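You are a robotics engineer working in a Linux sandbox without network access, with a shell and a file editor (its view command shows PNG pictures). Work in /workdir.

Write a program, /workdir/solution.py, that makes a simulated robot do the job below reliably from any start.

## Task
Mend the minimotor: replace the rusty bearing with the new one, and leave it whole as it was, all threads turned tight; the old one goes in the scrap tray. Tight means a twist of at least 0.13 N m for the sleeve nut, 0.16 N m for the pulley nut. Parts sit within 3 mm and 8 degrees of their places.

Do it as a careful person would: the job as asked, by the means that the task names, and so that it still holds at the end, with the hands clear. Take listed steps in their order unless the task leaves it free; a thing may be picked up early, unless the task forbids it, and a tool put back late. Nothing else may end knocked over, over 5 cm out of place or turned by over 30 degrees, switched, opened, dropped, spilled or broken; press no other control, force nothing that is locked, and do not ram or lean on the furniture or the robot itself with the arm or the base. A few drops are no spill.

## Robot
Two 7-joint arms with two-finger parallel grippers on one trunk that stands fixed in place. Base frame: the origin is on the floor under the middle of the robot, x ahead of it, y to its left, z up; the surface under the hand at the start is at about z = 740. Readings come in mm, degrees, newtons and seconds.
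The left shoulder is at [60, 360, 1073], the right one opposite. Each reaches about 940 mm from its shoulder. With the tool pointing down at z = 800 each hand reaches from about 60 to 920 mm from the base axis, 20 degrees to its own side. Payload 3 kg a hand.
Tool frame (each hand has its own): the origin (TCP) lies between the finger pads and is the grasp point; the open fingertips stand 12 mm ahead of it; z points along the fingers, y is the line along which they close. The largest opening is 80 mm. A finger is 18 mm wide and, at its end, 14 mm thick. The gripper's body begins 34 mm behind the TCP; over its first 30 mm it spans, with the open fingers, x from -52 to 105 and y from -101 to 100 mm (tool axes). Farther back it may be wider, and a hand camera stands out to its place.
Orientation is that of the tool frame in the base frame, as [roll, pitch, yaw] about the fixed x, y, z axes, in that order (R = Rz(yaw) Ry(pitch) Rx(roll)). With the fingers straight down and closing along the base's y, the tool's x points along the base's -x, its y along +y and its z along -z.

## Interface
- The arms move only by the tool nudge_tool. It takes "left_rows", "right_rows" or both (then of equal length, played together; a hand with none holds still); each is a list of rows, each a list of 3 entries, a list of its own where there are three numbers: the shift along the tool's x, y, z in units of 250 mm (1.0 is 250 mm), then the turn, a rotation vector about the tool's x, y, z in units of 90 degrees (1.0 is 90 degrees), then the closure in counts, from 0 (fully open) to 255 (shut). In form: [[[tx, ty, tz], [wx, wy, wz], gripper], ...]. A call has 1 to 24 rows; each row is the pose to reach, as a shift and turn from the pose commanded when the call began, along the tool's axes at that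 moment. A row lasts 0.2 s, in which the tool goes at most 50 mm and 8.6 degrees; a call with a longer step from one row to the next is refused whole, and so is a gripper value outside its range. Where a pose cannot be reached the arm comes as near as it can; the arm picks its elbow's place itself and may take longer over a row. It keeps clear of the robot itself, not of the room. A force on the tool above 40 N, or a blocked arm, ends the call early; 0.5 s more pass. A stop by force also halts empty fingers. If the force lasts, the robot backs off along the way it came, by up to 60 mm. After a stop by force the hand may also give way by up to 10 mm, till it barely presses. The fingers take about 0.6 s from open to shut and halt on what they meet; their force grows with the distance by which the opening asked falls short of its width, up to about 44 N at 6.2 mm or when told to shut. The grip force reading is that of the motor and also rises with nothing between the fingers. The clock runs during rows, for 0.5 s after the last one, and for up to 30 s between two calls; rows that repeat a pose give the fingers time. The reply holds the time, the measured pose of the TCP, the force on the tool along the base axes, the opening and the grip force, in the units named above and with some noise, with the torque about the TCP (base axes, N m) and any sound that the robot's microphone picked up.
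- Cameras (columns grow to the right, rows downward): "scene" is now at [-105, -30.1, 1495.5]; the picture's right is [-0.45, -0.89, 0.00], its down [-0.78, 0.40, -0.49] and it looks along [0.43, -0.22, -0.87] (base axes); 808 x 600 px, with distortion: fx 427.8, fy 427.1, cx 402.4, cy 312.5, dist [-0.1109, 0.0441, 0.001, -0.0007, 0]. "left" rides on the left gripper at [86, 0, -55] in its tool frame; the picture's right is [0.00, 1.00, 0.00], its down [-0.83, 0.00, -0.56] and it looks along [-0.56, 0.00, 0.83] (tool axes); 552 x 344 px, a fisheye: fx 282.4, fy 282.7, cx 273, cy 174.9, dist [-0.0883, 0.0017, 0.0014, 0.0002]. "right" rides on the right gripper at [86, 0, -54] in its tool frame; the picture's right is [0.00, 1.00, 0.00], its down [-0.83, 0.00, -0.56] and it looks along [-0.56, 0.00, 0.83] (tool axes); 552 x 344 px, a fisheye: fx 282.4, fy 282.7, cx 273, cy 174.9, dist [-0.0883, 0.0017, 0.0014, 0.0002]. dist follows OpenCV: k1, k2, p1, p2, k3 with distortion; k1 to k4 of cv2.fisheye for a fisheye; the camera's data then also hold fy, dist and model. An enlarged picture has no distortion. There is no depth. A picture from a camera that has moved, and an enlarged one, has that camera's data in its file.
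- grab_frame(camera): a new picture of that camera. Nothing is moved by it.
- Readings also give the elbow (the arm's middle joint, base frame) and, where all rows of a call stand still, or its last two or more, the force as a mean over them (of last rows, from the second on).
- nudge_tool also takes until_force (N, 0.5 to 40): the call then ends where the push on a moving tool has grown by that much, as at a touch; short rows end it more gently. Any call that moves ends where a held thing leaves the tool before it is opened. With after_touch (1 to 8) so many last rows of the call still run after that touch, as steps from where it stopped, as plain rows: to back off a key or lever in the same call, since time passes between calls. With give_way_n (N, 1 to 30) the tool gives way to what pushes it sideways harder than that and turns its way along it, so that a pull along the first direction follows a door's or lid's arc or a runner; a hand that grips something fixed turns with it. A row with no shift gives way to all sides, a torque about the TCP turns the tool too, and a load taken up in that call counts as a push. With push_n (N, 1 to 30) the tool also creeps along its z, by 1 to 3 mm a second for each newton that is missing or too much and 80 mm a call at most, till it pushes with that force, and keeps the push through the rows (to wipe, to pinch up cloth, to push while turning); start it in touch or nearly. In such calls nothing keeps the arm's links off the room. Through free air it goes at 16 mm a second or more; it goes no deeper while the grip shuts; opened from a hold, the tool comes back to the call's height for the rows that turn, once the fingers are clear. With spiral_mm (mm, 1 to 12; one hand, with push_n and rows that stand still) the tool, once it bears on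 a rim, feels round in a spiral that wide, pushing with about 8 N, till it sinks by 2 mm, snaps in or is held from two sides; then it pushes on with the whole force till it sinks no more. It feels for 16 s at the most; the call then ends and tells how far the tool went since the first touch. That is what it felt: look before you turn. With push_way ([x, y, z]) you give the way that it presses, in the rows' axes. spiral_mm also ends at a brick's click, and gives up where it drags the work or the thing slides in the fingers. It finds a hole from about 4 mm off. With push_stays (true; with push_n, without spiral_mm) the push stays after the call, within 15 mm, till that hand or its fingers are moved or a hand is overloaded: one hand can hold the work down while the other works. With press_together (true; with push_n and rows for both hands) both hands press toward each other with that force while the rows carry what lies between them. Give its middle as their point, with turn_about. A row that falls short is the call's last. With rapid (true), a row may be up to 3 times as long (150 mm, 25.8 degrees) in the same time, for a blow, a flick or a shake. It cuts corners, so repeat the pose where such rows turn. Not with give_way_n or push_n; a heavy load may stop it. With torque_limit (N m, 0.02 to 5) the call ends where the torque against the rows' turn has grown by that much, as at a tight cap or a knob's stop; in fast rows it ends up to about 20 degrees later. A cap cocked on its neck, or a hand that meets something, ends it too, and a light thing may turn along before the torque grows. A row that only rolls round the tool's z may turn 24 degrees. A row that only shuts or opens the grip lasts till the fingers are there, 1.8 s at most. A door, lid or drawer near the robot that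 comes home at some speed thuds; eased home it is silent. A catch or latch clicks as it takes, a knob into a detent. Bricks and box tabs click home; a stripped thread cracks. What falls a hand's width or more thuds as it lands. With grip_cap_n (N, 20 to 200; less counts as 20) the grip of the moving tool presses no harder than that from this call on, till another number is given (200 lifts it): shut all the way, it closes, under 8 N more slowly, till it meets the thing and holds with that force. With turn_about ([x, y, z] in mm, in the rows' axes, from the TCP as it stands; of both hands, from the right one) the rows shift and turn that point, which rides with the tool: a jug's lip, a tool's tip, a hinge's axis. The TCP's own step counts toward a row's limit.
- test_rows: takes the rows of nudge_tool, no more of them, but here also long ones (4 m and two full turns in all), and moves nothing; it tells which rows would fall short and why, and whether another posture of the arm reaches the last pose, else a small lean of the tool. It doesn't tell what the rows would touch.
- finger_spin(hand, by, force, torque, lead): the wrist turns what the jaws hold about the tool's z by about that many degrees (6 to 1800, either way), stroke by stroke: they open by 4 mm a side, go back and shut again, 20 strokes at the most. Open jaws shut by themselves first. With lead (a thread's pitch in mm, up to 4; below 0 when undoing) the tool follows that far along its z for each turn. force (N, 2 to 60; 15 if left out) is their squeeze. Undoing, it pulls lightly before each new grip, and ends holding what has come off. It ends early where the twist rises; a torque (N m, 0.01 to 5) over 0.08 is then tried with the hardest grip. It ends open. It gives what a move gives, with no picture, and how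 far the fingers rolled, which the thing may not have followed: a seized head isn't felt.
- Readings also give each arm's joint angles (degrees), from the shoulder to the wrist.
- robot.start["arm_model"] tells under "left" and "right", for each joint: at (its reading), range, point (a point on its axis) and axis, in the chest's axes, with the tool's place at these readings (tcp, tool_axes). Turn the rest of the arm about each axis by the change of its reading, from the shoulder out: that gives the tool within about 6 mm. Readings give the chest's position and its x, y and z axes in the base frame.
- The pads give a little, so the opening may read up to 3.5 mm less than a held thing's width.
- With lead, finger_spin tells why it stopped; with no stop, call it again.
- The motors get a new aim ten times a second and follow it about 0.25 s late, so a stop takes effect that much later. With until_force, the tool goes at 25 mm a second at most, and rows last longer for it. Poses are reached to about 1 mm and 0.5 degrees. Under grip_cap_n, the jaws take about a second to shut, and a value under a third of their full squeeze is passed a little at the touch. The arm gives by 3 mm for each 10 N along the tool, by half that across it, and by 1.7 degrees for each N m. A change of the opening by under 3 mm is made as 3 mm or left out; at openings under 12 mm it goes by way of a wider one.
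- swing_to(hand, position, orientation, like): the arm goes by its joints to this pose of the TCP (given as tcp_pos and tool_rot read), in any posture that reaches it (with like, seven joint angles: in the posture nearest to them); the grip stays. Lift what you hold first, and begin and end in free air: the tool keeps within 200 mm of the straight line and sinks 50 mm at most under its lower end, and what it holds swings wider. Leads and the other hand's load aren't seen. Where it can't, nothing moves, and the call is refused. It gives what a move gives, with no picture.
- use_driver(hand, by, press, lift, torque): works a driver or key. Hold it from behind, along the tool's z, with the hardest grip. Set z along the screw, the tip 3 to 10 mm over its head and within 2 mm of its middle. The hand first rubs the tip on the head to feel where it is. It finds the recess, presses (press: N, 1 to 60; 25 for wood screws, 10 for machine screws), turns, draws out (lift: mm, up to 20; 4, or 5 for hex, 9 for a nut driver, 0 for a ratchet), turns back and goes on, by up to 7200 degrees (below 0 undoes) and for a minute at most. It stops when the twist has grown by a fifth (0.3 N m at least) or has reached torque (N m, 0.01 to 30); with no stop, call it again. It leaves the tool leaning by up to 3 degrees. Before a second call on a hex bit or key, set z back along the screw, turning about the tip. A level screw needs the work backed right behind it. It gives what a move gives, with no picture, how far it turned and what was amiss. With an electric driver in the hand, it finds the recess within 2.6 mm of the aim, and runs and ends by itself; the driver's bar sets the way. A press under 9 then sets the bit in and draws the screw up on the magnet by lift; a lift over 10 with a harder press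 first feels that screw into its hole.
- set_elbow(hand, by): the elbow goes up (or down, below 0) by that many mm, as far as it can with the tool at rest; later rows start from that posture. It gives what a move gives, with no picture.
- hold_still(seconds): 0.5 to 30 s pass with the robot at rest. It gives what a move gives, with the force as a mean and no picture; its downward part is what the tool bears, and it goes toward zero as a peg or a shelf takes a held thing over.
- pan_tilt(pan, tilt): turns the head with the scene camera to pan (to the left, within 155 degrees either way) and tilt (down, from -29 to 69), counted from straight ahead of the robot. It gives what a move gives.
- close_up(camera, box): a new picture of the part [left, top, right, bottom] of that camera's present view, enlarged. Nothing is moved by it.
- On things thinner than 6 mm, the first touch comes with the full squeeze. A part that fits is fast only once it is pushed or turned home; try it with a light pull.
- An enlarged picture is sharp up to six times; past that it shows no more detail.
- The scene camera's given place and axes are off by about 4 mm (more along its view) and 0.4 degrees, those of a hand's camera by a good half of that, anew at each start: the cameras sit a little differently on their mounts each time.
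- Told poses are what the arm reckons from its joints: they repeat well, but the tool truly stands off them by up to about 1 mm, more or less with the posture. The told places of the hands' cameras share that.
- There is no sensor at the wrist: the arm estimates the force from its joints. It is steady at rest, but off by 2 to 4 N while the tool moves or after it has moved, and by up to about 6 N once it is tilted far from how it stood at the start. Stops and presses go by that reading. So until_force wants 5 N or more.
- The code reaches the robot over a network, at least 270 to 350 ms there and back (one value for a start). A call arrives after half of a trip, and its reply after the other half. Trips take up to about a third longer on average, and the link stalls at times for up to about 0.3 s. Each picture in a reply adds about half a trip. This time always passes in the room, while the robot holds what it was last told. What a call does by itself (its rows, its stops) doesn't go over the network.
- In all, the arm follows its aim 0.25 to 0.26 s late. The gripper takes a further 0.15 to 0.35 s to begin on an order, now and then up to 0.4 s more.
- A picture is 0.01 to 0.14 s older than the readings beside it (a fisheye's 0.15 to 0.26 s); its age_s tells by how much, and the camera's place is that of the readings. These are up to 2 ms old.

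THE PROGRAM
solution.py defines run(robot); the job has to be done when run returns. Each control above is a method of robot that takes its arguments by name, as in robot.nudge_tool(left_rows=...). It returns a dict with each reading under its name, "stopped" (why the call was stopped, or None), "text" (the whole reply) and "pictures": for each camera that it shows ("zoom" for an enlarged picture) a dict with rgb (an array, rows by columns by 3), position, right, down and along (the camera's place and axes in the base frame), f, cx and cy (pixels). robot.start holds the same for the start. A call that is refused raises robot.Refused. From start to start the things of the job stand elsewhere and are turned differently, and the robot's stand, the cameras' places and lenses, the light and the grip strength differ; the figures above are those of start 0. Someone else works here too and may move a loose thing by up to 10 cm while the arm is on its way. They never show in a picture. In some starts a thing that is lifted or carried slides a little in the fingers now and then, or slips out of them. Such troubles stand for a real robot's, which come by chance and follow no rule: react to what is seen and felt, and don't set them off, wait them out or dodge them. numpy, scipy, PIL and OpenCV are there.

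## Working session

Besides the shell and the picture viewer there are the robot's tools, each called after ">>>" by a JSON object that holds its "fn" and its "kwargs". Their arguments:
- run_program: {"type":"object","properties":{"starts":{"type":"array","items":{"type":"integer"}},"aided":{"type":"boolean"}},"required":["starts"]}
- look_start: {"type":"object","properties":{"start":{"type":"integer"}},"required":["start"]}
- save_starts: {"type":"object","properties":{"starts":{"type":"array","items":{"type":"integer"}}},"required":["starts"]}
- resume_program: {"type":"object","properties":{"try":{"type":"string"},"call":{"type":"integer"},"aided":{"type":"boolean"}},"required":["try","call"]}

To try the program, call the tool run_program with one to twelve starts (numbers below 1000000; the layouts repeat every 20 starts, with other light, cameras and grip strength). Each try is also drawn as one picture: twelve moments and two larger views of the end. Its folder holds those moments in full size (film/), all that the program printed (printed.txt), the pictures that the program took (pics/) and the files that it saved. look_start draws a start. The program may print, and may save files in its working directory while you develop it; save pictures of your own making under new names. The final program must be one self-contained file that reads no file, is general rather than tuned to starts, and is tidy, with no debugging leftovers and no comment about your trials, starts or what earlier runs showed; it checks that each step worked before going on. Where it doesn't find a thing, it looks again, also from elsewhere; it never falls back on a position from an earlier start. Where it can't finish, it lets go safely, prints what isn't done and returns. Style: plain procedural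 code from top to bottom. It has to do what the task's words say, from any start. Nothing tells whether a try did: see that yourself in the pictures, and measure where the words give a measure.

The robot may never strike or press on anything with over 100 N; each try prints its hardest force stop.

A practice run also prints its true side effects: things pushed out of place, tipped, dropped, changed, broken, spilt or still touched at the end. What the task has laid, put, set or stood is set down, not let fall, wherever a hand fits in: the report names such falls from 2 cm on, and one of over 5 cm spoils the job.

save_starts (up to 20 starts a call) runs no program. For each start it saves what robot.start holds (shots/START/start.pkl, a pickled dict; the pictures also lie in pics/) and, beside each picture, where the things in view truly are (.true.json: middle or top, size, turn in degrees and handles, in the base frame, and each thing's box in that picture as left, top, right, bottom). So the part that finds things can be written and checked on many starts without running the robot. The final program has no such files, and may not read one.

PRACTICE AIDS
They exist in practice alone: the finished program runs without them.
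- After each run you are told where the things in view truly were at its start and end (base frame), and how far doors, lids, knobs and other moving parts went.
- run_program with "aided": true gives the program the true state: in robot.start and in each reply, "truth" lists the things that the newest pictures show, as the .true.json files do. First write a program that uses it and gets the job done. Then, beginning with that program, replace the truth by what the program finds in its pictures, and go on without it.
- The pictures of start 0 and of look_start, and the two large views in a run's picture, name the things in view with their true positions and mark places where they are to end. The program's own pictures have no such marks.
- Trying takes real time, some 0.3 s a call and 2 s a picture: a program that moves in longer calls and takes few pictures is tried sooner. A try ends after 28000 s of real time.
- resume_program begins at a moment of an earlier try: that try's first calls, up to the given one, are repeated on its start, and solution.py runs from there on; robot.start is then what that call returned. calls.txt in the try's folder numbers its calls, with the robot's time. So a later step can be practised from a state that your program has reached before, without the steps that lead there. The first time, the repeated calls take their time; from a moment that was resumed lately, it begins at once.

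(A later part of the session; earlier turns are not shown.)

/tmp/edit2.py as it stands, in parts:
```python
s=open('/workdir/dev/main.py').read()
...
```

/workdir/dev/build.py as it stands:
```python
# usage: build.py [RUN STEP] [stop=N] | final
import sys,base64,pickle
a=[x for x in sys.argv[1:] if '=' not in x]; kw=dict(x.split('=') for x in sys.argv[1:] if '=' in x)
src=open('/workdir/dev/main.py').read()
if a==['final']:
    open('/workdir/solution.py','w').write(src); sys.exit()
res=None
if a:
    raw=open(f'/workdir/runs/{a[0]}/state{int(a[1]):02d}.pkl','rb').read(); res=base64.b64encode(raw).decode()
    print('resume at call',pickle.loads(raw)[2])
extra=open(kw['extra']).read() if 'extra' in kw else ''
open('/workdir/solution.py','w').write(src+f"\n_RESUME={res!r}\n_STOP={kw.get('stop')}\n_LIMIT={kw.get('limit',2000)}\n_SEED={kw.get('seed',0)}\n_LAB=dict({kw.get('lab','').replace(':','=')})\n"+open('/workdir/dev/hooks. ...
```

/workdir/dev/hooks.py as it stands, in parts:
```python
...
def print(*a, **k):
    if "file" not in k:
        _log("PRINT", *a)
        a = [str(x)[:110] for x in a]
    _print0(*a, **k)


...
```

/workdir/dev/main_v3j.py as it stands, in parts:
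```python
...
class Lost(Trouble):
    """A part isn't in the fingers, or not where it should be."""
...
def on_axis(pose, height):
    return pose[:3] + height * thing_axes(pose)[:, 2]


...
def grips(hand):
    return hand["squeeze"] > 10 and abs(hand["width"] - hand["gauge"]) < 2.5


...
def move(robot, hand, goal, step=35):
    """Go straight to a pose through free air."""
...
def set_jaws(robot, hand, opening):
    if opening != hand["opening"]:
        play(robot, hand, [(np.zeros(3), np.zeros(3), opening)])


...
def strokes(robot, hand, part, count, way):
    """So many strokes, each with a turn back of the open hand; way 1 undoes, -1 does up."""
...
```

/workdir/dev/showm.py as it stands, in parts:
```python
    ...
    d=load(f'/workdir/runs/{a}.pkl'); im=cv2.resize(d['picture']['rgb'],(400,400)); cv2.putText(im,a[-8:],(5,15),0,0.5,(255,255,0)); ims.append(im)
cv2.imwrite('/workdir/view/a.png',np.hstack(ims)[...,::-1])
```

View /workdir/runs/047_start309/film.png

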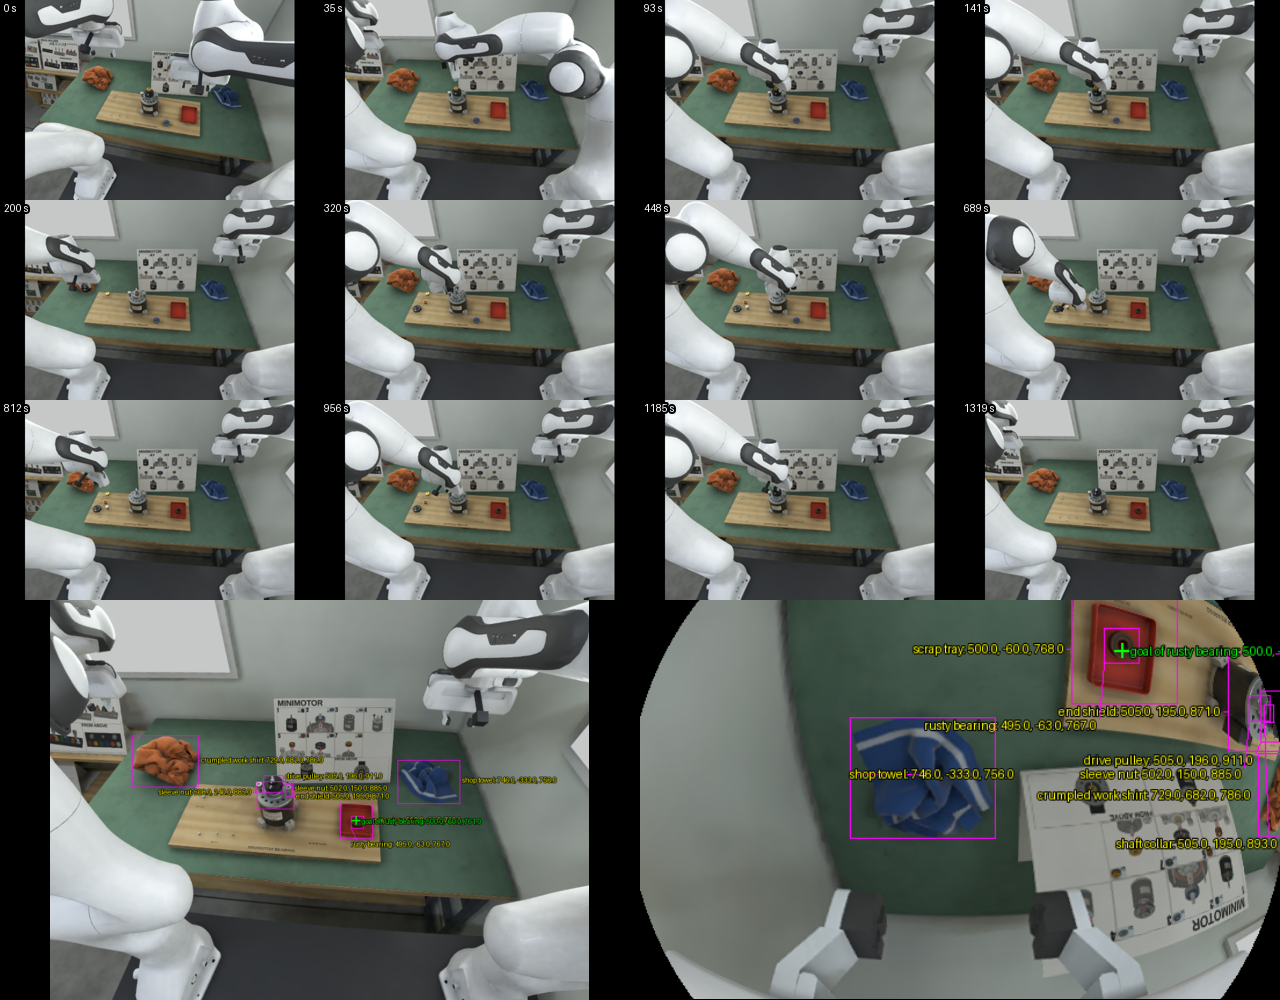

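```bash
cd /workdir && sed -n 1195,1637p solution.py
```

```text
def go_over(robot, job, part):
    """Bring the open hand over a part, looking for it as need be; returns the pose for gripping it."""
    hand, before = job[part["hand"]], None
    for _ in range(6):
        if part["at"] is None:
            part["at"] = search(robot, job, part)
        pose, width = choose_grip(robot, job, part)
        if pose is None:
            drag_out(robot, job, part)
        else:
            hand["gauge"] = width
            open_jaws(robot, hand)
            try:
                travel(robot, hand, raised(pose, 35))
            except OutOfReach:
                part["missed"].append(pose)
                continue
            found = sight(robot, hand, part, part["at"])
            if found is not None:
                pose, part["at"] = shifted(pose, found[:3] - part["at"][:3]), found
                return pose
            if before is not None and np.linalg.norm(middle_of(part, before) - middle_of(part, part["at"])) < 5:
                return pose
        before, part["at"] = part["at"], None
    raise Trouble(f"the hand doesn't get at the {part['name']}")


def shut_on(robot, hand, part):
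    """Grip a part; the jaws square it to them, and bring it to their middle unless they have it by a wall."""
    set_jaws(robot, hand, 0)
    if not grips(hand):
        raise Lost(f"the fingers missed the {part['name']}")
    hand["holds"] = part
    axes, middle, across = thing_axes(part["at"]), middle_of(part, part["at"]), hand["axes"][:, 1]
    askew, aside = axes[:, 2] @ across, (hand["tcp"] - middle) @ across
    squared = across * np.sign(askew) if abs(askew) > 0.7 else axes[:, 2] - askew * across
    note_grip(hand, centred(part, middle + across * aside * (abs(aside) < 20),
                            about(np.cross(axes[:, 2], squared), np.degrees(1)) @ axes))


def lift(robot, hand, by, step, force):
    """Lift the held part gently; if it jams, lower it again."""
    start = pose_of(hand)
    if slide(robot, hand, raised(start, by), step, until_force=force):
        slide(robot, hand, start, 2, until_force=8)
        raise Lost(f"the {hand['holds']['name']} jams on its way up")


def take(robot, job, part):
    """Grip a part, unscrewing it if it is on its thread, and lift it clear."""
    hand = job[part["hand"]]
    pose = go_over(robot, job, part)
    part["missed"].append(pose)
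    part["taken at"], part["up"], part["facing"] = pose[:3], UP, part["at"][3]
    move(robot, hand, raised(pose, 25), 10)
    slide(robot, hand, pose, 3, until_force=8)
    if hand["tcp"][2] > pose[2] + 1.5:
        raise Lost(f"the fingers met something at the {part['name']}")
    on_thread = "pitch" in part and is_home(job, part)
    if on_thread:
        unscrew(robot, job, part)
    else:
        shut_on(robot, hand, part)
        lift(robot, hand, 6, 2, 30)
    on_motor = middle_of(part, part["at"])[2] > BOARD_TOP + BODY_TOP
    lift(robot, hand, max(8, on_motor * (BOARD_TOP + part["mouth"] + 2 - held_pose(hand)[2])), 5, 15)
    part["missed"].pop()
    part["at"] = None
    if on_thread:
        sight_motor(robot, job, hand, True)


# ---------------------------------------------------------------- threads

def roll(robot, hand, moves, pitch=0.0, step=24, **options):
    """Turn the wrist by (angle, shut) moves; above 0 undoes, and shut jaws follow the pitch."""
    rows, angle, rise, jaws = [], 0.0, 0.0, hand["opening"]
    for by, shut in moves:
        count, opening = int(np.ceil(abs(by) / step)), 0 if shut else hand["gauge"] + PLAY
        for change in [0] * (opening != jaws) + [by / max(count, 1)] * count:
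            angle += change
            rise += change * pitch / 360 * shut
            rows.append((np.array([0, 0, -rise]), np.array([0, 0, -angle]), opening))
        jaws = opening
    return play(robot, hand, rows, **options)["stopped"]


def strokes(robot, hand, part, count, way):
    """So many strokes, each with a turn back of the open hand; way 1 undoes, -1 does up."""
    stroke = [(way * part["stroke"], True), (-way * part["stroke"], False)]
    in_a_call = 24 // (part["stroke"] // 12 + 2)
    for done in range(0, count, in_a_call):
        if roll(robot, hand, stroke * min(in_a_call, count - done), part["pitch"]):
            raise Trouble(f"the hand was stopped while turning the {part['name']}")


def strokes_for(part, length):
    return int(length / part["pitch"] * 360 / part["stroke"])


def unscrew(robot, job, part):
    """Turn a nut off its thread; ends holding it, a little lifted."""
    hand, top = job[part["hand"]], home_of(job, part)[2] + part["thread"]
    count = strokes_for(part, top - part["at"][2]) + 1 if part["at"][2] < top - 1 else 0
    part["at"] = at_height(part["at"], top)
    pose = np.r_[on_axis(part["at"], part["hold"]), pose_of(hand)[3], 0]
    for _ in range(8):
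        if count:
            roll(robot, hand, [(-part["stroke"], False)])
            strokes(robot, hand, part, count, 1)
            roll(robot, hand, [(part["stroke"], False)])
        move(robot, hand, pose, 3)
        shut_on(robot, hand, part)
        slide(robot, hand, raised(pose, 7), 1.5, until_force=6)
        if hand["tcp"][2] > pose[2] + 3:
            return
        open_jaws(robot, hand)
        move(robot, hand, pose, 3)
        count = 360 // part["stroke"] + 1
    raise Trouble(f"the {part['name']} doesn't come off its thread")


def screw_on(robot, job, part):
    """Run a nut down from its thread's start, and turn it till the twist has thrice stopped the wrist at once."""
    hand = job[part["hand"]]
    hand["holds"] = None
    yaw, count = pose_of(hand)[3], strokes_for(part, part["thread"]) - 1
    strokes(robot, hand, part, 1, -1)
    move(robot, hand, np.r_[on_axis(part["at"], part["hold"] - 0.5), yaw, 0], 3)
    strokes(robot, hand, part, count - 1, -1)
    part["at"] = at_height(part["at"], home_of(job, part)[2])
    pose = np.r_[on_axis(part["at"], part["hold"]), yaw, 0]
    to_go, signs = part["turn"] - count * part["stroke"], 0
    for _ in range(20):
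        move(robot, hand, pose, 3)
        set_jaws(robot, hand, 0)
        if to_go > 0:
            roll(robot, hand, [(-min(to_go + 5, part["stroke"]), True)], part["pitch"], 15)
            to_go -= part["stroke"]
        elif roll(robot, hand, [(-48, True)], 0, 8, torque_limit=part["tight"] + 0.04):
            signs += yaw - pose_of(hand)[3] < 20
            roll(robot, hand, [(-12, True)], 0, 4)
        else:
            signs = max(0, signs - 1)
        roll(robot, hand, [(yaw - pose_of(hand)[3], False)])
        if signs == 3:
            return
    raise Trouble(f"the {part['name']} doesn't get tight")


# ---------------------------------------------------------------- putting a part down

def let_go(robot, hand):
    open_jaws(robot, hand)
    move(robot, hand, raised(pose_of(hand), 35), 12)


def check_place(robot, job, part, place, tolerance):
    """See that a part stands where it was put."""
    found = sight(robot, job[part["hand"]], part, place)
    part["at"] = found = search(robot, job, part) if found is None else found
    if np.linalg.norm(found[:3] - place[:3]) > tolerance or found[4] > 5:
        raise Lost(f"the {part['name']} doesn't stand where it was put")


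def at_rest(job, part, pose):
    """Where a part ends that is let go at a pose and tips over its lowest edge: upright, lying or upside down."""
    tilt = 180 * (pose[4] > 80) if part["shape"] is SHIELD else 90 * round(pose[4] / 90)
    before, after = (turned(pose[5]) @ about([0, 1, 0], angle) for angle in (pose[4], tilt))
    edge = min(([r, 0, z] for r, z in part["shape"]), key=lambda corner: before[2] @ corner)
    rest = np.r_[pose[:3] + (before - after) @ edge, pose[3], tilt, pose[5]]
    return raised(rest, ground(job, middle_of(part, rest)) - lowest(part, rest))


def landings(job, part, places):
    """Ways to set the held part down at these places: steadily, and as upright and as low as may be."""
    hand, choices, tips = job[part["hand"]], [], part["shape"] is SHIELD
    *_, first, standing = pose_for(hand, places[0])
    for lean in [standing] * bool(-42 < standing < 62) + list(range(-42, 71 if tips else 63, 4)):
        pose = np.array([0, 0, 0, 0, lean], float)
        held = held_pose(hand, pose)
        drop = max(0, lowest(part, held) + 2 - hand_points(hand, pose, hand["gauge"])[:, 2].min())
        rest = at_rest(job, part, held)
        off, slack = abs(held[4] - rest[4]), 10 if rest[4] or part["shape"] is SLEEVE else 70 if tips else 25
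        effort = rest[4] * 0.7 + off + 10 * max(0, off - slack) + 2 * drop
        for step in YAW_STEPS if drop < 15 and off < slack + 8 else []:
            offset = turned(first + step) @ np.r_[middle_of(part, rest)[:2], lowest(part, held) - drop]
            choices += [(effort + abs(step) / 30 + rank / 3, np.r_[place[:3] - offset, first + step, lean],
                         hand["gauge"]) for rank, place in enumerate(places)]
    return choices


def leans_on_fingers(hand, pose):
    return hand["holds"]["shape"] is SHIELD and held_pose(hand, pose)[4] > 40


def drawn_back(pose, by):
    """A pose farther back and so steep that the shield slides off the finger in its bore."""
    return np.r_[pose[:3] + by * turned(pose[3])[:, 0], pose[3], 35]


def set_down(robot, job, part, pose):
    """Lower the held part till it rests and let go, unless something is in the way; tells whether it was let go."""
    hand = job[part["hand"]]
    try:
        travel(robot, hand, raised(pose, TALLEST + 5))
    except OutOfReach:
        return False
    middle = middle_of(part, at_rest(job, part, held_pose(hand, pose)))
    place = upright(*middle[:2], ground(job, middle), job["board"][3])
    for force in (6, 9):
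        measure_grip(robot, hand)
        pose, _ = best_choice(robot, job, part, landings(job, part, [place]), lambda new: abs(new[3] - pose[3]) < 8)
        if pose is None:
            return False
        move(robot, hand, raised(pose, TALLEST + 3), 8)
        if not slide(robot, hand, raised(pose, 8), 2, until_force=force + 1):
            slide(robot, hand, raised(pose, -0.5), 1.2, until_force=force)
        if hand["tcp"][2] < pose[2] + 2.5:
            break
        move(robot, hand, raised(pose, TALLEST + 5), 8)
    else:
        return False
    rest = at_rest(job, part, held_pose(hand))
    part["up"], part["facing"] = thing_axes(rest)[:, 2], rest[3]
    if leans_on_fingers(hand, pose):
        open_jaws(robot, hand)
        for by in (8, 100):
            move(robot, hand, drawn_back(pose, by), 3)
    let_go(robot, hand)
    if rest[4] < 5:
        check_place(robot, job, part, rest, 12)
    return True


def free_places(job, part, blocked):
    """Places away from blocked ones, the roomiest first: on the hand's half of the board, then beyond its end."""
    board, side = job["board"], job[part["hand"]]["side"]
    places = [spot(board, x, y * side) for x in range(-115, 86, 25) for y in range(100, 301, 25)]
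    places += [spot(board, x, 420 * side, -BOARD_THICKNESS) for x in (-65, -40, -15)]
    places = [place for place in places if ground(job, place[:3]) == place[2] and room_at(job, part, place) > 8
              and all(apart(place, other) > 2 * radius_of(part) + 50 for other in blocked)]
    return sorted(places, key=lambda place: (-place[2], -room_at(job, part, place)))[:30]


def park(robot, job, part):
    """Set the held part down where a good grip can take it again; tells whether it came by the usual grip."""
    hand = job[part["hand"]]
    usual, own = held_as_usual(hand), spot(job["board"], *part.get("park", (0, 0)))
    places, blocked = [own] if usual and room_at(job, part, own) > 8 else [], []

    def suits(pose):
        if leans_on_fingers(hand, pose) and clearance(job, part, drawn_back(pose, 100), hand["gauge"]) < 2:
            return False
        there = dict(part, at=at_rest(job, part, held_pose(hand, pose)), missed=[])
        choices = grip_choices(job, there)
        cheapest = min(cost for cost, _, _ in choices)
        return best_choice(robot, job, there, [c for c in choices if c[0] < cheapest + 12])[0] is not None

    for attempt in range(4):
        if attempt or not places:
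            places = free_places(job, part, blocked)
        pose = best_choice(robot, job, part, landings(job, part, places), suits)[0] if places else None
        if pose is not None:
            if set_down(robot, job, part, pose):
                return usual and part["at"] is not None
            blocked.append(held_pose(hand, pose))
    raise Trouble(f"there is no free place for the {part['name']}")


def in_tray(job, part):
    floor = ground(job, middle_of(part, part["at"]))
    return floor == BOARD_TOP + TRAY_FLOOR and lowest(part, part["at"]) < floor + 4


def scrap(robot, job, part):
    """Set the rusty bearing down in the tray; tells whether it stands there."""
    hand = job[part["hand"]]
    for _ in range(5):
        tray = job["tray"]
        choices = [choice for choice in landings(job, part, [spot(tray, 0, 0, TRAY_FLOOR)]) if choice[0] < 50]
        pose, _ = best_choice(robot, job, part, choices, lambda pose: pose[4] > 15)
        if pose is None:
            return False
        travel(robot, hand, raised(pose, 60))
        seen = find_tray(look_wide(robot, hand), tray, 220)
        job["tray"] = survey(robot)[1] if seen is None else seen
        if seen is not None and apart(seen, tray) < 8:
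            return set_down(robot, job, part, pose) and part["at"] is not None
    raise Trouble("the tray isn't to be made out")


# ---------------------------------------------------------------- putting a part back

def seat(robot, hand, place, mouth):
    """Lower the held part onto its stud or the shaft, feeling round where it catches; tells if it is down."""
    move(robot, hand, pose_for(hand, at_height(place, mouth + 4)), 10)
    slide(robot, hand, pose_for(hand, raised(place, -4)), 2, until_force=6)
    for _ in range(2):
        if held_pose(hand)[2] > place[2] + 2.2:
            play(robot, hand, still(hand, 3), push_n=8, spiral_mm=3, push_way=(-hand["axes"][2]).tolist())
    return held_pose(hand)[2] <= place[2] + 2.2


def press_home(robot, hand):
    """Push the bearing along the shaft, harder each time; tells whether it snapped in."""
    for force in (26, 31, 36):
        start = pose_of(hand)
        reply = play(robot, hand, rows_for(hand, line_to(start, raised(start, -23), 1)), until_force=force)
        if "snap" in reply["text"] or "click" in reply["text"]:
            return True
    return False


def fit(robot, job, part):
    """Put the held part in its place on the motor and make it fast; tells whether its grip allowed that."""
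    hand, on_stud, shield_on = job[part["hand"]], part["home"][1] != 0, part["home"][2] > 110
    if not held_as_usual(hand):
        return False
    above = BOARD_TOP + (STUD_TOP if on_stud else SHAFT_TOP) + 16
    travel(robot, hand, pose_for(hand, at_height(home_of(job, part), above)))
    measure_grip(robot, hand)
    if shield_on:
        sight_motor(robot, job, hand, True)
    place, mouth = raised(home_of(job, part), part["thread"]), hand["motor"][2] + part["mouth"]
    if on_stud:
        place = sight_stud(robot, hand, place)
    for _ in range(4):
        if not held_as_usual(hand):
            return False
        travel(robot, hand, pose_for(hand, at_height(place, mouth + 16)))
        measure_grip(robot, hand)
        if seat(robot, hand, place, mouth):
            break
        lift(robot, hand, max(1, mouth + 5 - held_pose(hand)[2]), 5, 15)
    else:
        return False
    part["at"] = upright(*held_pose(hand)[:2], *place[2:4])
    if "pitch" in part:
        screw_on(robot, job, part)
    if "blue" in part and not press_home(robot, hand):
        note_grip(hand, turned_over(part, part["at"]))      # its faces look alike, but it snaps one way up only
        lift(robot, hand, mouth + 5 - place[2], 3, 30)
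        part["at"] = None
        return False
    let_go(robot, hand)
    check_place(robot, job, part, part["at"], 2.5)
    return True


# ---------------------------------------------------------------- the job

def handle(robot, job, part, deliver):
    """Take a part and deliver it; park it for a better grip if need be, and begin again if it gets away."""
    hand = job[part["hand"]]
    part["missed"] = []
    for _ in range(12):
        try:
            if part["at"] is None:
                part["at"] = search(robot, job, part)
            if deliver is scrap and in_tray(job, part) and choose_grip(robot, job, part)[0] is None:
                return
            take(robot, job, part)
            if deliver(robot, job, part):
                return
            if hand["holds"]:
                park(robot, job, part)
        except Lost as trouble:
            print(f"{trouble}; trying again")
            if len(part["missed"]) > 1:
                part["at"] = None
            let_go(robot, hand)
    raise Trouble(f"the {part['name']} got away again and again")


def get_ready(robot, job):
    job["board"], job["tray"] = survey(robot)
    job["left"]["wall"] = job["right"]["wall"] = job["board"][1] - ELBOW_ROOM
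    stand_by(robot, job, job["left"])
    calibrate(robot, job["right"], job["board"])
    stand_by(robot, job, job["right"])
    calibrate(robot, job["left"], at_height(job["right"]["motor"], BOARD_TOP))
    job["board"] = at_height(job["left"]["motor"], BOARD_TOP)
    for part in job["parts"].values():
        if "blue" in part:
            part["expected"] = spot(job["board"], 0, -140)[:3]
        else:
            part["at"] = home_of(job, part)


def look_inside(robot, job, name):
    """Change hands and measure the open motor from above."""
    hand = job[name]
    stand_by(robot, job, job["left" if name == "right" else "right"])
    for yaw in (60, 20, -30):
        travel(robot, hand, np.r_[hand["motor"][:2], TRAVEL - 20, yaw * hand["side"], LEAN])
        if sight_motor(robot, job, hand, False):
            return
    raise Trouble("the bearing and the studs aren't to be made out")


def plan(parts):
    """The job's steps, each as its name, the function that does it, and what that function works on."""
    outer = [part for part in parts.values() if "park" in part]
    steps = [("find the motor", get_ready)]
    steps += [(f"take off the {part['name']}", handle, part, park) for part in outer]
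    steps += [("look at the rusty bearing", look_inside, "right"),
              ("scrap the rusty bearing", handle, parts["rusty bearing"], scrap),
              ("press on the new bearing", handle, parts["new bearing"], fit),
              ("look at the new bearing", look_inside, "left")]
    steps += [(f"put back the {part['name']}", handle, part, fit) for part in reversed(outer)]
    return steps


def withdraw(robot, job):
    """Lower whatever is still held till it rests, let go, and take the hands away."""
    for hand in (job["left"], job["right"]):
        try:
            if hand["holds"]:
                down, hand["holds"] = BOARD_TOP - BOARD_THICKNESS - lowest(hand["holds"], held_pose(hand)), None
                slide(robot, hand, raised(pose_of(hand), down), 3, until_force=6)
            if hand["opening"] == 0:
                open_jaws(robot, hand)
            if "board" in job:
                stand_by(robot, job, hand)
        except (Trouble, robot.Refused) as trouble:
            print(f"The {hand['name']} hand stays where it is: {trouble}")


def run(robot):
    job = dict(parts=make_parts(), left=make_hand(robot, "left", 1), right=make_hand(robot, "right", -1))
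    steps = plan(job["parts"])
    for done, (_, step, *arguments) in enumerate(steps):
        try:
            step(robot, job, *arguments)
        except (Trouble, robot.Refused) as trouble:
            print(f"Stopped: {trouble}. Not done: {', '.join(name for name, *_ in steps[done:])}.")
            break
    else:
        print("The minimotor has its new bearing and is whole again.")
    withdraw(robot, job)
```

```bash
cd /workdir && python3 - <<'E'
import cv2,numpy as np
d='runs/047_start309/pics/'
ims=[]
for n in ['545','550','556','564','565','567']:
    im=cv2.imread(d+n+'_zoom.png'); im=cv2.resize(im,(480,int(480*im.shape[0]/im.shape[1])))
    c=np.zeros((400,480,3),np.uint8); c[:min(400,im.shape[0])]=im[:400]; cv2.putText(c,n,(5,20),0,0.7,(0,255,255),2); ims.append(c)
cv2.imwrite('view/a.png',np.vstack([np.hstack(ims[:3]),np.hstack(ims[3:])]))
E
sed -n 500,545p runs/047_start309/calls.txt | tr '\n' ';'; ls runs/047_start309/film; grep -n "def measure_grip" -A42 solution.py; grep -n "def play" -A28 solution.py; grep -n "def grips" -A8 solution.py; grep -n "def set_jaws" -A14 solution.py
```

```text
500 1083.0 s nudge_tool;501 1083.4 s close_up;502 1085.1 s nudge_tool;503 1088.0 s nudge_tool;504 1089.4 s nudge_tool;505 1091.2 s nudge_tool;506 1092.6 s nudge_tool;507 1095.5 s nudge_tool;508 1099.3 s nudge_tool;509 1099.6 s close_up;510 1100.2 s close_up;511 1101.7 s nudge_tool;512 1102.1 s close_up;513 1103.7 s nudge_tool;514 1105.5 s nudge_tool;515 1110.9 s nudge_tool;516 1112.2 s nudge_tool;517 1118.2 s nudge_tool;518 1124.2 s nudge_tool;519 1130.3 s nudge_tool;520 1136.1 s nudge_tool;521 1142.5 s nudge_tool;522 1148.5 s nudge_tool;523 1154.6 s nudge_tool;524 1155.8 s nudge_tool;525 1157.5 s nudge_tool;526 1161.5 s nudge_tool;527 1165.1 s nudge_tool;528 1166.4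 s nudge_tool;529 1167.8 s nudge_tool;530 1170.3 s nudge_tool;531 1172.3 s nudge_tool;532 1173.5 s nudge_tool;533 1175.1 s nudge_tool;534 1177.2 s nudge_tool;535 1179.2 s nudge_tool;536 1180.5 s nudge_tool;537 1182.0 s nudge_tool;538 1184.8 s nudge_tool;539 1187.2 s nudge_tool;540 1188.5 s nudge_tool;541 1189.9 s nudge_tool;542 1192.8 s nudge_tool;543 1194.3 s nudge_tool;544 1196.3 s nudge_tool;545 1197.5 s nudge_tool;00_0s.png
01_35s.png
02_93s.png
03_141s.png
04_200s.png
05_320s.png
06_448s.png
07_689s.png
08_812s.png
09_956s.png
10_1185s.png
11_1319s.png
966:def measure_grip(robot, hand):
967-    """See how the held part sits in the fingers, as it was taken or slid or tipped since; tells if it was seen."""
968-    part = hand["holds"]
969-    spread = (5, 5, 5, 2, 2, 3 if "holes" in part else 0.01)
970-    for _ in range(2):
971-        guess = held_pose(hand)
972-        picture = look(robot, hand, middle_of(part, guess), size_of(part) + 14)
973-        edges = outline(picture, part, guess)
974-        pose, met = match(picture, edges, [guess], grid(2, 0.2, *picture["axes"].T[:2]), spread)
975-        if met < 0.5:
976-            x, y, z = hand["axes"].T
977-            tipped = [thing_pose(hand["tcp"] + about(y, a) @ (guess[:3] - hand["tcp"]), about(y, a) @ thing_axes(guess))
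978-                      for a in range(-20, 21, 5)]
979-            shifts = np.array([grid(9, 0.6, x, z) + aside * y for aside in (-1, -0.5, 0, 0.5, 1)])
980-            pose, met = best_fit([(pose, met + 0.05), match(picture, edges, tipped, shifts, spread)])
981-        if met > SEEN_NEAR:
982-            note_grip(hand, pose if "holes" in part else with_turn(picture, part, pose))
983-            return True
984-        play(robot, hand, still(hand, 2))
985-    return False
986-
987-
988-def view_from_above(robot, job, part, point, slant, radius):
989-    """A picture of a point from straight above, or slanted towards the motor; None if it is out of reach."""
990-    hand, choices = job[part["hand"]], []
991-    inwards = bearing_of(job["board"][:2] - point[:2]) if slant else pose_of(hand)[3]
992-    for yaw in YAW_STEPS:
993-        pose = np.array([0, 0, TRAVEL, yaw, 34 - slant])
994-        eye = pose[:3] + tool_axes(pose) @ hand["mount"]["position"]
995-        ray = tool_axes(pose) @ hand["mount"]["axes"][:, 2]
996-        pose[:2] = (point - eye + ray * (eye[2] - point[2]) / ray[2])[:2]
997-        if pose[0] > NEAREST:
998-            choices.append((abs(wrapped(yaw - inwards)) + abs(yaw - pose_of(hand)[3]) / 4, pose, 69))
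999-    pose, _ = best_choice(robot, job, part, choices)
1000-    if pose is None:
1001-        return None
1002-    try:
1003-        travel(robot, hand, pose)
1004-    except OutOfReach:
1005-        return None
1006-    set_jaws(robot, hand, 80)
1007-    return look(robot, hand, point, radius)
1008-
277:def play(robot, hand, rows, **options):
278-    """Run rows and keep track of the commanded pose, from which the next rows will count."""
279-    reply = robot.nudge_tool(**in_units(hand, rows), **options)
280-    take_readings(hand, reply)
281-    shift, turn, hand["opening"] = rows[-1]
282-    tcp, axes = hand["aim"]
283-    tcp, axes = tcp + axes @ shift, axes @ about(turn, 1)
284-    off = np.r_[hand["tcp"] - tcp, Rotation.from_matrix(hand["axes"] @ axes.T).as_rotvec(degrees=True)]
285-    if "spiral_mm" not in options:
286-        off = np.where(np.abs(off) > 1, off, 0.5 * off)
287-    hand["aim"] = tcp + off[:3], about(off[3:], 1) @ axes
288-    if hand["holds"] and not grips(hand):
289-        part, hand["holds"] = hand["holds"], None
290-        raise Lost(f"the {part['name']} slipped out")
291-    return reply
292-
293-
294-def grips(hand):
295-    return hand["squeeze"] > 10 and abs(hand["width"] - hand["gauge"]) < 2.5
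296-
297-
298-def still(hand, count):
299-    return [(np.zeros(3), np.zeros(3), hand["opening"])] * count
300-
301-
302-def line_to(start, goal, step, turn_step=8):
303-    count = max(np.linalg.norm(goal[:3] - start[:3]) / step, np.linalg.norm(goal[3:] - start[3:]) / turn_step)
304-    return list(np.linspace(start, goal, int(count) + 2)[1:])
305-
294:def grips(hand):
295-    return hand["squeeze"] > 10 and abs(hand["width"] - hand["gauge"]) < 2.5
296-
297-
298-def still(hand, count):
299-    return [(np.zeros(3), np.zeros(3), hand["opening"])] * count
300-
301-
302-def line_to(start, goal, step, turn_step=8):
410:def set_jaws(robot, hand, opening):
411-    if opening != hand["opening"]:
412-        play(robot, hand, [(np.zeros(3), np.zeros(3), opening)])
413-
414-
415-def open_jaws(robot, hand):
416-    hand["holds"] = None
417-    set_jaws(robot, hand, hand["gauge"] + PLAY)
418-
419-
420-def stand_by(robot, job, hand):
421-    """Wait beyond the board's end, out of the other hand's way and short of the wall."""
422-    travel(robot, hand, np.array([560, job["board"][1] + 480 * hand["side"], TRAVEL + 130, 0, 0]))
423-
424-
```

View /workdir/view/a.png

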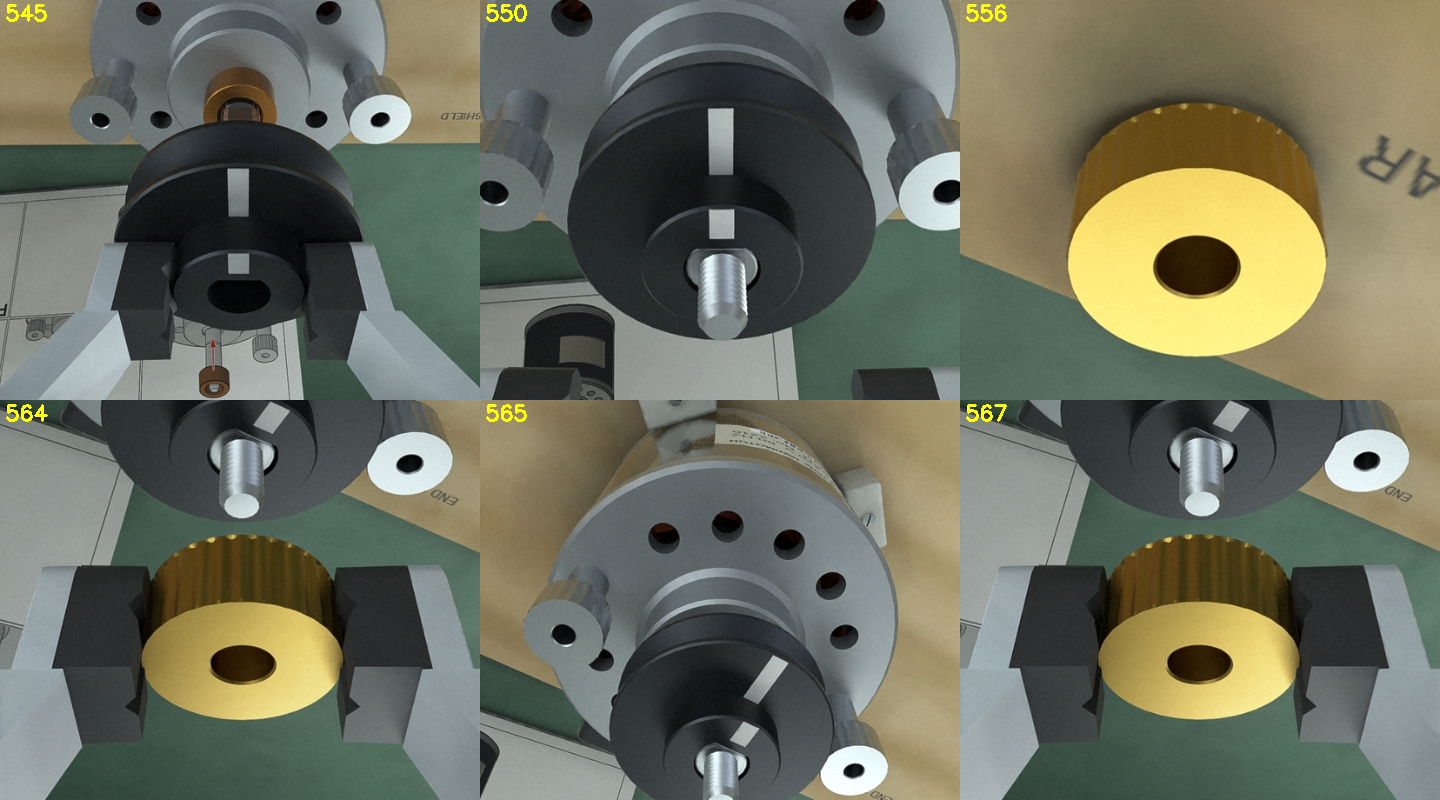

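```bash
cd /workdir && python3 - <<'E'
import glob
for d in sorted(glob.glob('runs/047_start*')):
    L=[l.split() for l in open(d+'/calls.txt') if l[0].isdigit()]
    t=[float(l[1]) for l in L]; k=[l[3] for l in L]
    idx=[i for i in range(len(L)-3) if k[i]=='close_up' and 'close_up' not in k[i+1:i+14] and max(t[j+1]-t[j] for j in range(i,min(i+12,len(L)-1)))>5.5]
    i=idx[-1]
    print(d[-8:], ' '.join(f'{t[j+1]-t[j]:.1f}' for j in range(i,i+15)))
E
sed -n 52,92p solution.py; grep -n "def slide" -A14 solution.py; grep -n "def search" -B22 -A34 solution.py | cut -c1-125
```

```text
start300 1.7 2.4 5.3 1.3 6.1 6.1 6.0 6.0 6.0 6.1 6.1 1.2 1.5 4.0 3.7
start301 1.7 1.9 6.3 5.5 1.2 6.0 6.0 6.0 6.0 6.1 6.0 6.1 1.4 1.5 4.0
start302 1.6 2.0 5.6 1.2 5.9 6.0 5.8 6.0 5.9 6.0 6.0 1.3 1.2 4.1 3.6
start303 1.7 2.2 5.4 1.3 6.1 6.0 5.9 6.1 5.8 5.9 6.0 1.3 1.5 4.1 4.1
start304 1.6 2.1 5.4 1.2 6.1 6.2 6.2 5.8 6.0 6.0 5.6 1.2 1.6 4.0 4.1
start305 1.6 2.2 5.3 1.2 6.1 5.6 6.1 6.1 6.0 6.1 6.0 1.3 1.5 4.0 3.6
start306 1.6 2.1 5.4 1.3 5.8 6.0 6.0 5.9 6.1 5.6 6.0 1.2 1.4 4.1 3.4
start307 1.7 2.1 5.5 1.3 5.9 5.6 6.0 6.0 6.0 6.1 6.0 1.2 1.5 4.0 3.5
start308 1.7 1.9 5.5 1.2 6.0 5.8 6.1 5.8 5.7 6.0 6.3 1.2 1.4 4.1 3.6
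start309 1.6 1.8 5.4 1.3 6.0 6.0 6.1 5.8 6.4 6.0 6.1 1.2 1.7 4.0 3.6
_start98 1.7 1.9 5.5 1.2 5.8 5.8 6.1 5.8 6.0 6.0 6.1 1.2 1.6 4.1 3.7
_start99 1.6 2.0 5.2 1.2 5.8 6.0 5.8 6.1 6.1 5.6 5.8 1.2 1.4 4.0 3.7

    home: the foot's place on the motor; mouth: the foot's height where it first meets a close fit;
    park: its place on the board; a keyed part has to go back turned as it was.
    In the usual grip the TCP is `hold` over the foot, the hand stands at `yaw` and `lean`, and the
    jaws read `width`; waist is the height and width for other grips, stem the same for a toppled part.
    A nut rises by `thread` on its thread, needs `turn` degrees to run down it, and gets `stroke` degrees
    from one twist of the wrist.
    tint is the logarithm of red and of blue against green; a sighting with the credit `sure` ends a search.
    A two_faced part looks the same upside down, and the shield the same after half a turn, so `up` and
    `facing` keep track of where a part's top points and how it is turned.
    """
    sleeve = dict(shape=SLEEVE, mouth=STUD_TOP, hold=35.5, yaw=-30, width=18.7, waist=(27, 18.7), stem=(4, 10.7),
                  pitch=0.8, thread=5, turn=2200, stroke=120, tight=0.13, sure=0.28)
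    bearing = dict(shape=BEARING, home=(0, 0, 108), mouth=130, hold=17, yaw=-60, lean=LEAN, width=39,
                   waist=(8, 39), two_faced=True, hand="right")
    parts = {
        "pulley nut": dict(shape=NUT, home=(0, 0, 167), mouth=SHAFT_TOP, park=(100, 250), hold=15, yaw=30,
                           width=26.7, waist=(10, 26.7), pitch=1.25, thread=8, turn=2160, stroke=240, tight=0.16,
                           tint=(0.2, -0.76)),
        "pulley": dict(shape=PULLEY, home=(0, 0, 142), mouth=167, park=(-35, 280), hold=28, yaw=0,
                       width=27.5, waist=(7, 55), keyed=True),
        "collar": dict(shape=COLLAR, home=(0, 0, 130), mouth=167, park=(25, 240), hold=17.5, yaw=-90,
                       width=23, waist=(8, 23), two_faced=True, tint=(0.37, -0.58)),
        "left sleeve nut": dict(sleeve, home=(0, STUD_RADIUS, 112), park=(-30, 205)),
        "right sleeve nut": dict(sleeve, home=(0, -STUD_RADIUS, 112), park=(-35, 145)),
        "end shield": dict(shape=SHIELD, holes=VENTS + STUD_HOLES, home=(0, 0, 98), mouth=152, park=(55, 150),
                           hold=31.5, yaw=60, lean=LEAN, width=49.6, waist=(31.5, 49.6), keyed=True, sure=0.28),
        "rusty bearing": dict(bearing, tint=(0.33, -0.25)),
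        "new bearing": dict(bearing, blue=True),
    }
    usual = dict(hand="left", lean=0, thread=0, tint=(-0.02, -0.02), sure=0.22, up=UP, facing=0, at=None)
    return {name: {**usual, **part, "name": name, "missed": []} for name, part in parts.items()}


class Trouble(Exception):
    """A step didn't work."""


class OutOfReach(Trouble):
    """The arm fell short of a pose, or was stopped on its way."""

330:def slide(robot, hand, goal, step, **options):
331-    """Go straight towards a pose; tells whether that ended early, as at a touch."""
332-    poses = line_to(pose_of(hand), goal, step)
333-    for done in range(0, len(poses), 20):
334-        if done and not is_at(hand, poses[done - 1], 5):
335-            break
336-        if play(robot, hand, eased_in(rows_for(hand, (poses + [goal])[done:done + 20])), **options)["stopped"]:
337-            return True
338-    return False
339-
340-
341-def move(robot, hand, goal, step=35):
342-    """Go straight to a pose through free air."""
343-    for _ in range(3):
344-        if not clears_wall(hand, postures(hand, line_to(pose_of(hand), goal, 35))):
1059-    if first is None:
1060-        return
1061-    places = [[fit_freely([first], part, pose) for pose in poses]
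1062-              for poses in scan(first, part, np.linalg.norm(point - first["position"]))]
1063-    places = [[(pose, agreed * tint_fits(first, part, pose)) for pose, agreed in fits] for fits in places]
1064-    for fits in sorted(places, key=lambda fits: -best_fit(fits)[1])[:4]:
1065-        pose, agreed = best_fit(fits)
1066-        middle = middle_of(part, pose)
1067-        second = view_from_above(robot, job, part, middle, 28, size_of(part) + 25) if agreed > LIKELY else None
1068-        if second is None:
1069-            continue
1070-        pictures = [first, second]
1071-        both = [fit_freely(pictures, part, place, sway)
1072-                for guesses, shifts, sway in ways_to_lie(job, part, first, [fit[0] for fit in fits], pose)
1073-                for place in best_places([(p, outline(p, plain(part), guesses[0])) for p in pictures], guesses, shifts)]
1074-        pose, agreed = best_fit((fit[0], credit(job, part, pictures, *fit)) for fit in both)
1075-        if "two_faced" in part and thing_axes(pose)[:, 2] @ part["up"] < 0:
1076-            pose = turned_over(part, pose)
1077-        pose = np.r_[pose[:3], part["facing"], pose[4:]]
1078-        yield settled(job, part, with_turn(first, part, with_turn(second, part, pose))), agreed
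1079-
1080-
1081:def search(robot, job, part):
1082-    """Look for a part that may lie anyhow, patch by patch, first along the way that it was last carried.
1083-
1084-    The longer the search has lasted, the less will do; the more grips have missed, the more it takes.
1085-    """
1086-    board, last = job["board"], part.pop("expected", job[part["hand"]]["tcp"])
1087-    ends = [at_height(place, BOARD_TOP) for place in (last, part.get("taken at", last))]
1088-    patches = [spot(board, x, y)[:3] for x in (-190, -70, 70, 170) for y in range(-350, 351, 140)]
1089-    patches += [spot(board, 0, 0, z)[:3] for z in (150, 120, 175)] + [ends[0]] * bool(apart(ends[0], board) > 70)
1090-    level = min(BOARD_TOP, ground(job, ends[0]))
1091-    patches.sort(key=lambda p: 1.3 * apart(p, ends[0]) + apart(p, ends[1]) + 150 * (ground(job, p) < level))
1092-    part["at"], best, enough = None, (None, LIKELY), part["sure"] + 0.04 * max(0, len(part["missed"]) - 2)
1093-    for done, point in enumerate(patches):
1094-        for sighting in sightings(robot, job, part, point):
1095-            best = best_fit([best, sighting])
1096-            if best[1] > enough:
1097-                return best[0]
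1098-        if best[1] > max(LIKELY, enough - 0.008 * done):
1099-            break
1100-    if best[0] is None:
1101-        raise Trouble(f"the {part['name']} isn't to be found")
1102-    return best[0]
1103-
1104-
1105-# ---------------------------------------------------------------- taking a part
1106-
1107-def home_of(job, part):
1108-    return spot(job[part["hand"]]["motor"], *part["home"])
1109-
1110-
1111-def is_home(job, part):
1112-    """Whether a part is in its place on the motor, or somewhere on its thread."""
1113-    at, home, motor = part["at"], home_of(job, part), job[part["hand"]]["motor"]
1114-    in_line = abs(apart(at, motor) - apart(home, motor)) < 3 and apart(at, home) < 12
1115-    return in_line and at[4] < 5 and -3 < at[2] - home[2] < part["thread"] + 2.5
```

```bash
cd /workdir && python3 - <<'E'
p='dev/main.py'; s=open(p).read()
a='''def screw_on(robot, job, part):
'''
b='''def grip_again(robot, hand, part, pose):
    """Shut the jaws on a nut that is being screwed on, and feel that it is still there."""
    move(robot, hand, pose, 3)
    set_jaws(robot, hand, 0)
    if not grips(hand):
        part["at"] = None
        raise Lost(f"the {part['name']} isn't on its thread")


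def screw_on(robot, job, part):
'''
assert s.count(a)==1; s=s.replace(a,b)
a='''    move(robot, hand, np.r_[on_axis(part["at"], part["hold"] - 0.5), yaw, 0], 3)
    strokes(robot, hand, part, count - 1, -1)
'''
b='''    grip_again(robot, hand, part, np.r_[on_axis(part["at"], part["hold"] - 0.5), yaw, 0])
    strokes(robot, hand, part, count - 1, -1)
'''
assert s.count(a)==1; s=s.replace(a,b)
a='''        move(robot, hand, pose, 3)
        set_jaws(robot, hand, 0)
        if to_go > 0:
'''
b='''        grip_again(robot, hand, part, pose)
        if to_go > 0:
'''
assert s.count(a)==1; s=s.replace(a,b)
open(p,'w').write(s)
E
cp dev/main.py dev/main_v3k.py && python3 dev/build.py final && cmp solution.py dev/main.py && diff dev/main_v3j.py solution.py; awk 'length>120' solution.py | wc -l; python3 -c "import solution; print('imports')"; grep -n 'hand\["gauge"\] *=\|"gauge"\] = ' solution.py; grep -n "def in_units" -A12 solution.py
```

```text
1318a1319,1327
> def grip_again(robot, hand, part, pose):
>     """Shut the jaws on a nut that is being screwed on, and feel that it is still there."""
>     move(robot, hand, pose, 3)
>     set_jaws(robot, hand, 0)
>     if not grips(hand):
>         part["at"] = None
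>         raise Lost(f"the {part['name']} isn't on its thread")
> 
> 
1325c1334
<     move(robot, hand, np.r_[on_axis(part["at"], part["hold"] - 0.5), yaw, 0], 3)
---
>     grip_again(robot, hand, part, np.r_[on_axis(part["at"], part["hold"] - 0.5), yaw, 0])
1331,1332c1340
<         move(robot, hand, pose, 3)
<         set_jaws(robot, hand, 0)
---
>         grip_again(robot, hand, part, pose)
0
imports
448:    return hand["gauge"] == part["width"] and np.hypot(x, y) < 4 and -3 < z < 8 and abs(yaw) < 25 and abs(lean) < 4.5
1207:            hand["gauge"] = width
270:def in_units(hand, rows):
271-    """Rows of (shift, turn, opening) in mm and degrees as the robot takes them."""
272-    return {hand["name"] + "_rows": [
273-        [[float(s) / 250 for s in shift], [float(t) / 90 for t in turn], int(round(255 * (1 - opening / 80)))]
274-        for shift, turn, opening in rows]}
275-
276-
277-def play(robot, hand, rows, **options):
278-    """Run rows and keep track of the commanded pose, from which the next rows will count."""
279-    reply = robot.nudge_tool(**in_units(hand, rows), **options)
280-    take_readings(hand, reply)
281-    shift, turn, hand["opening"] = rows[-1]
282-    tcp, axes = hand["aim"]
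```

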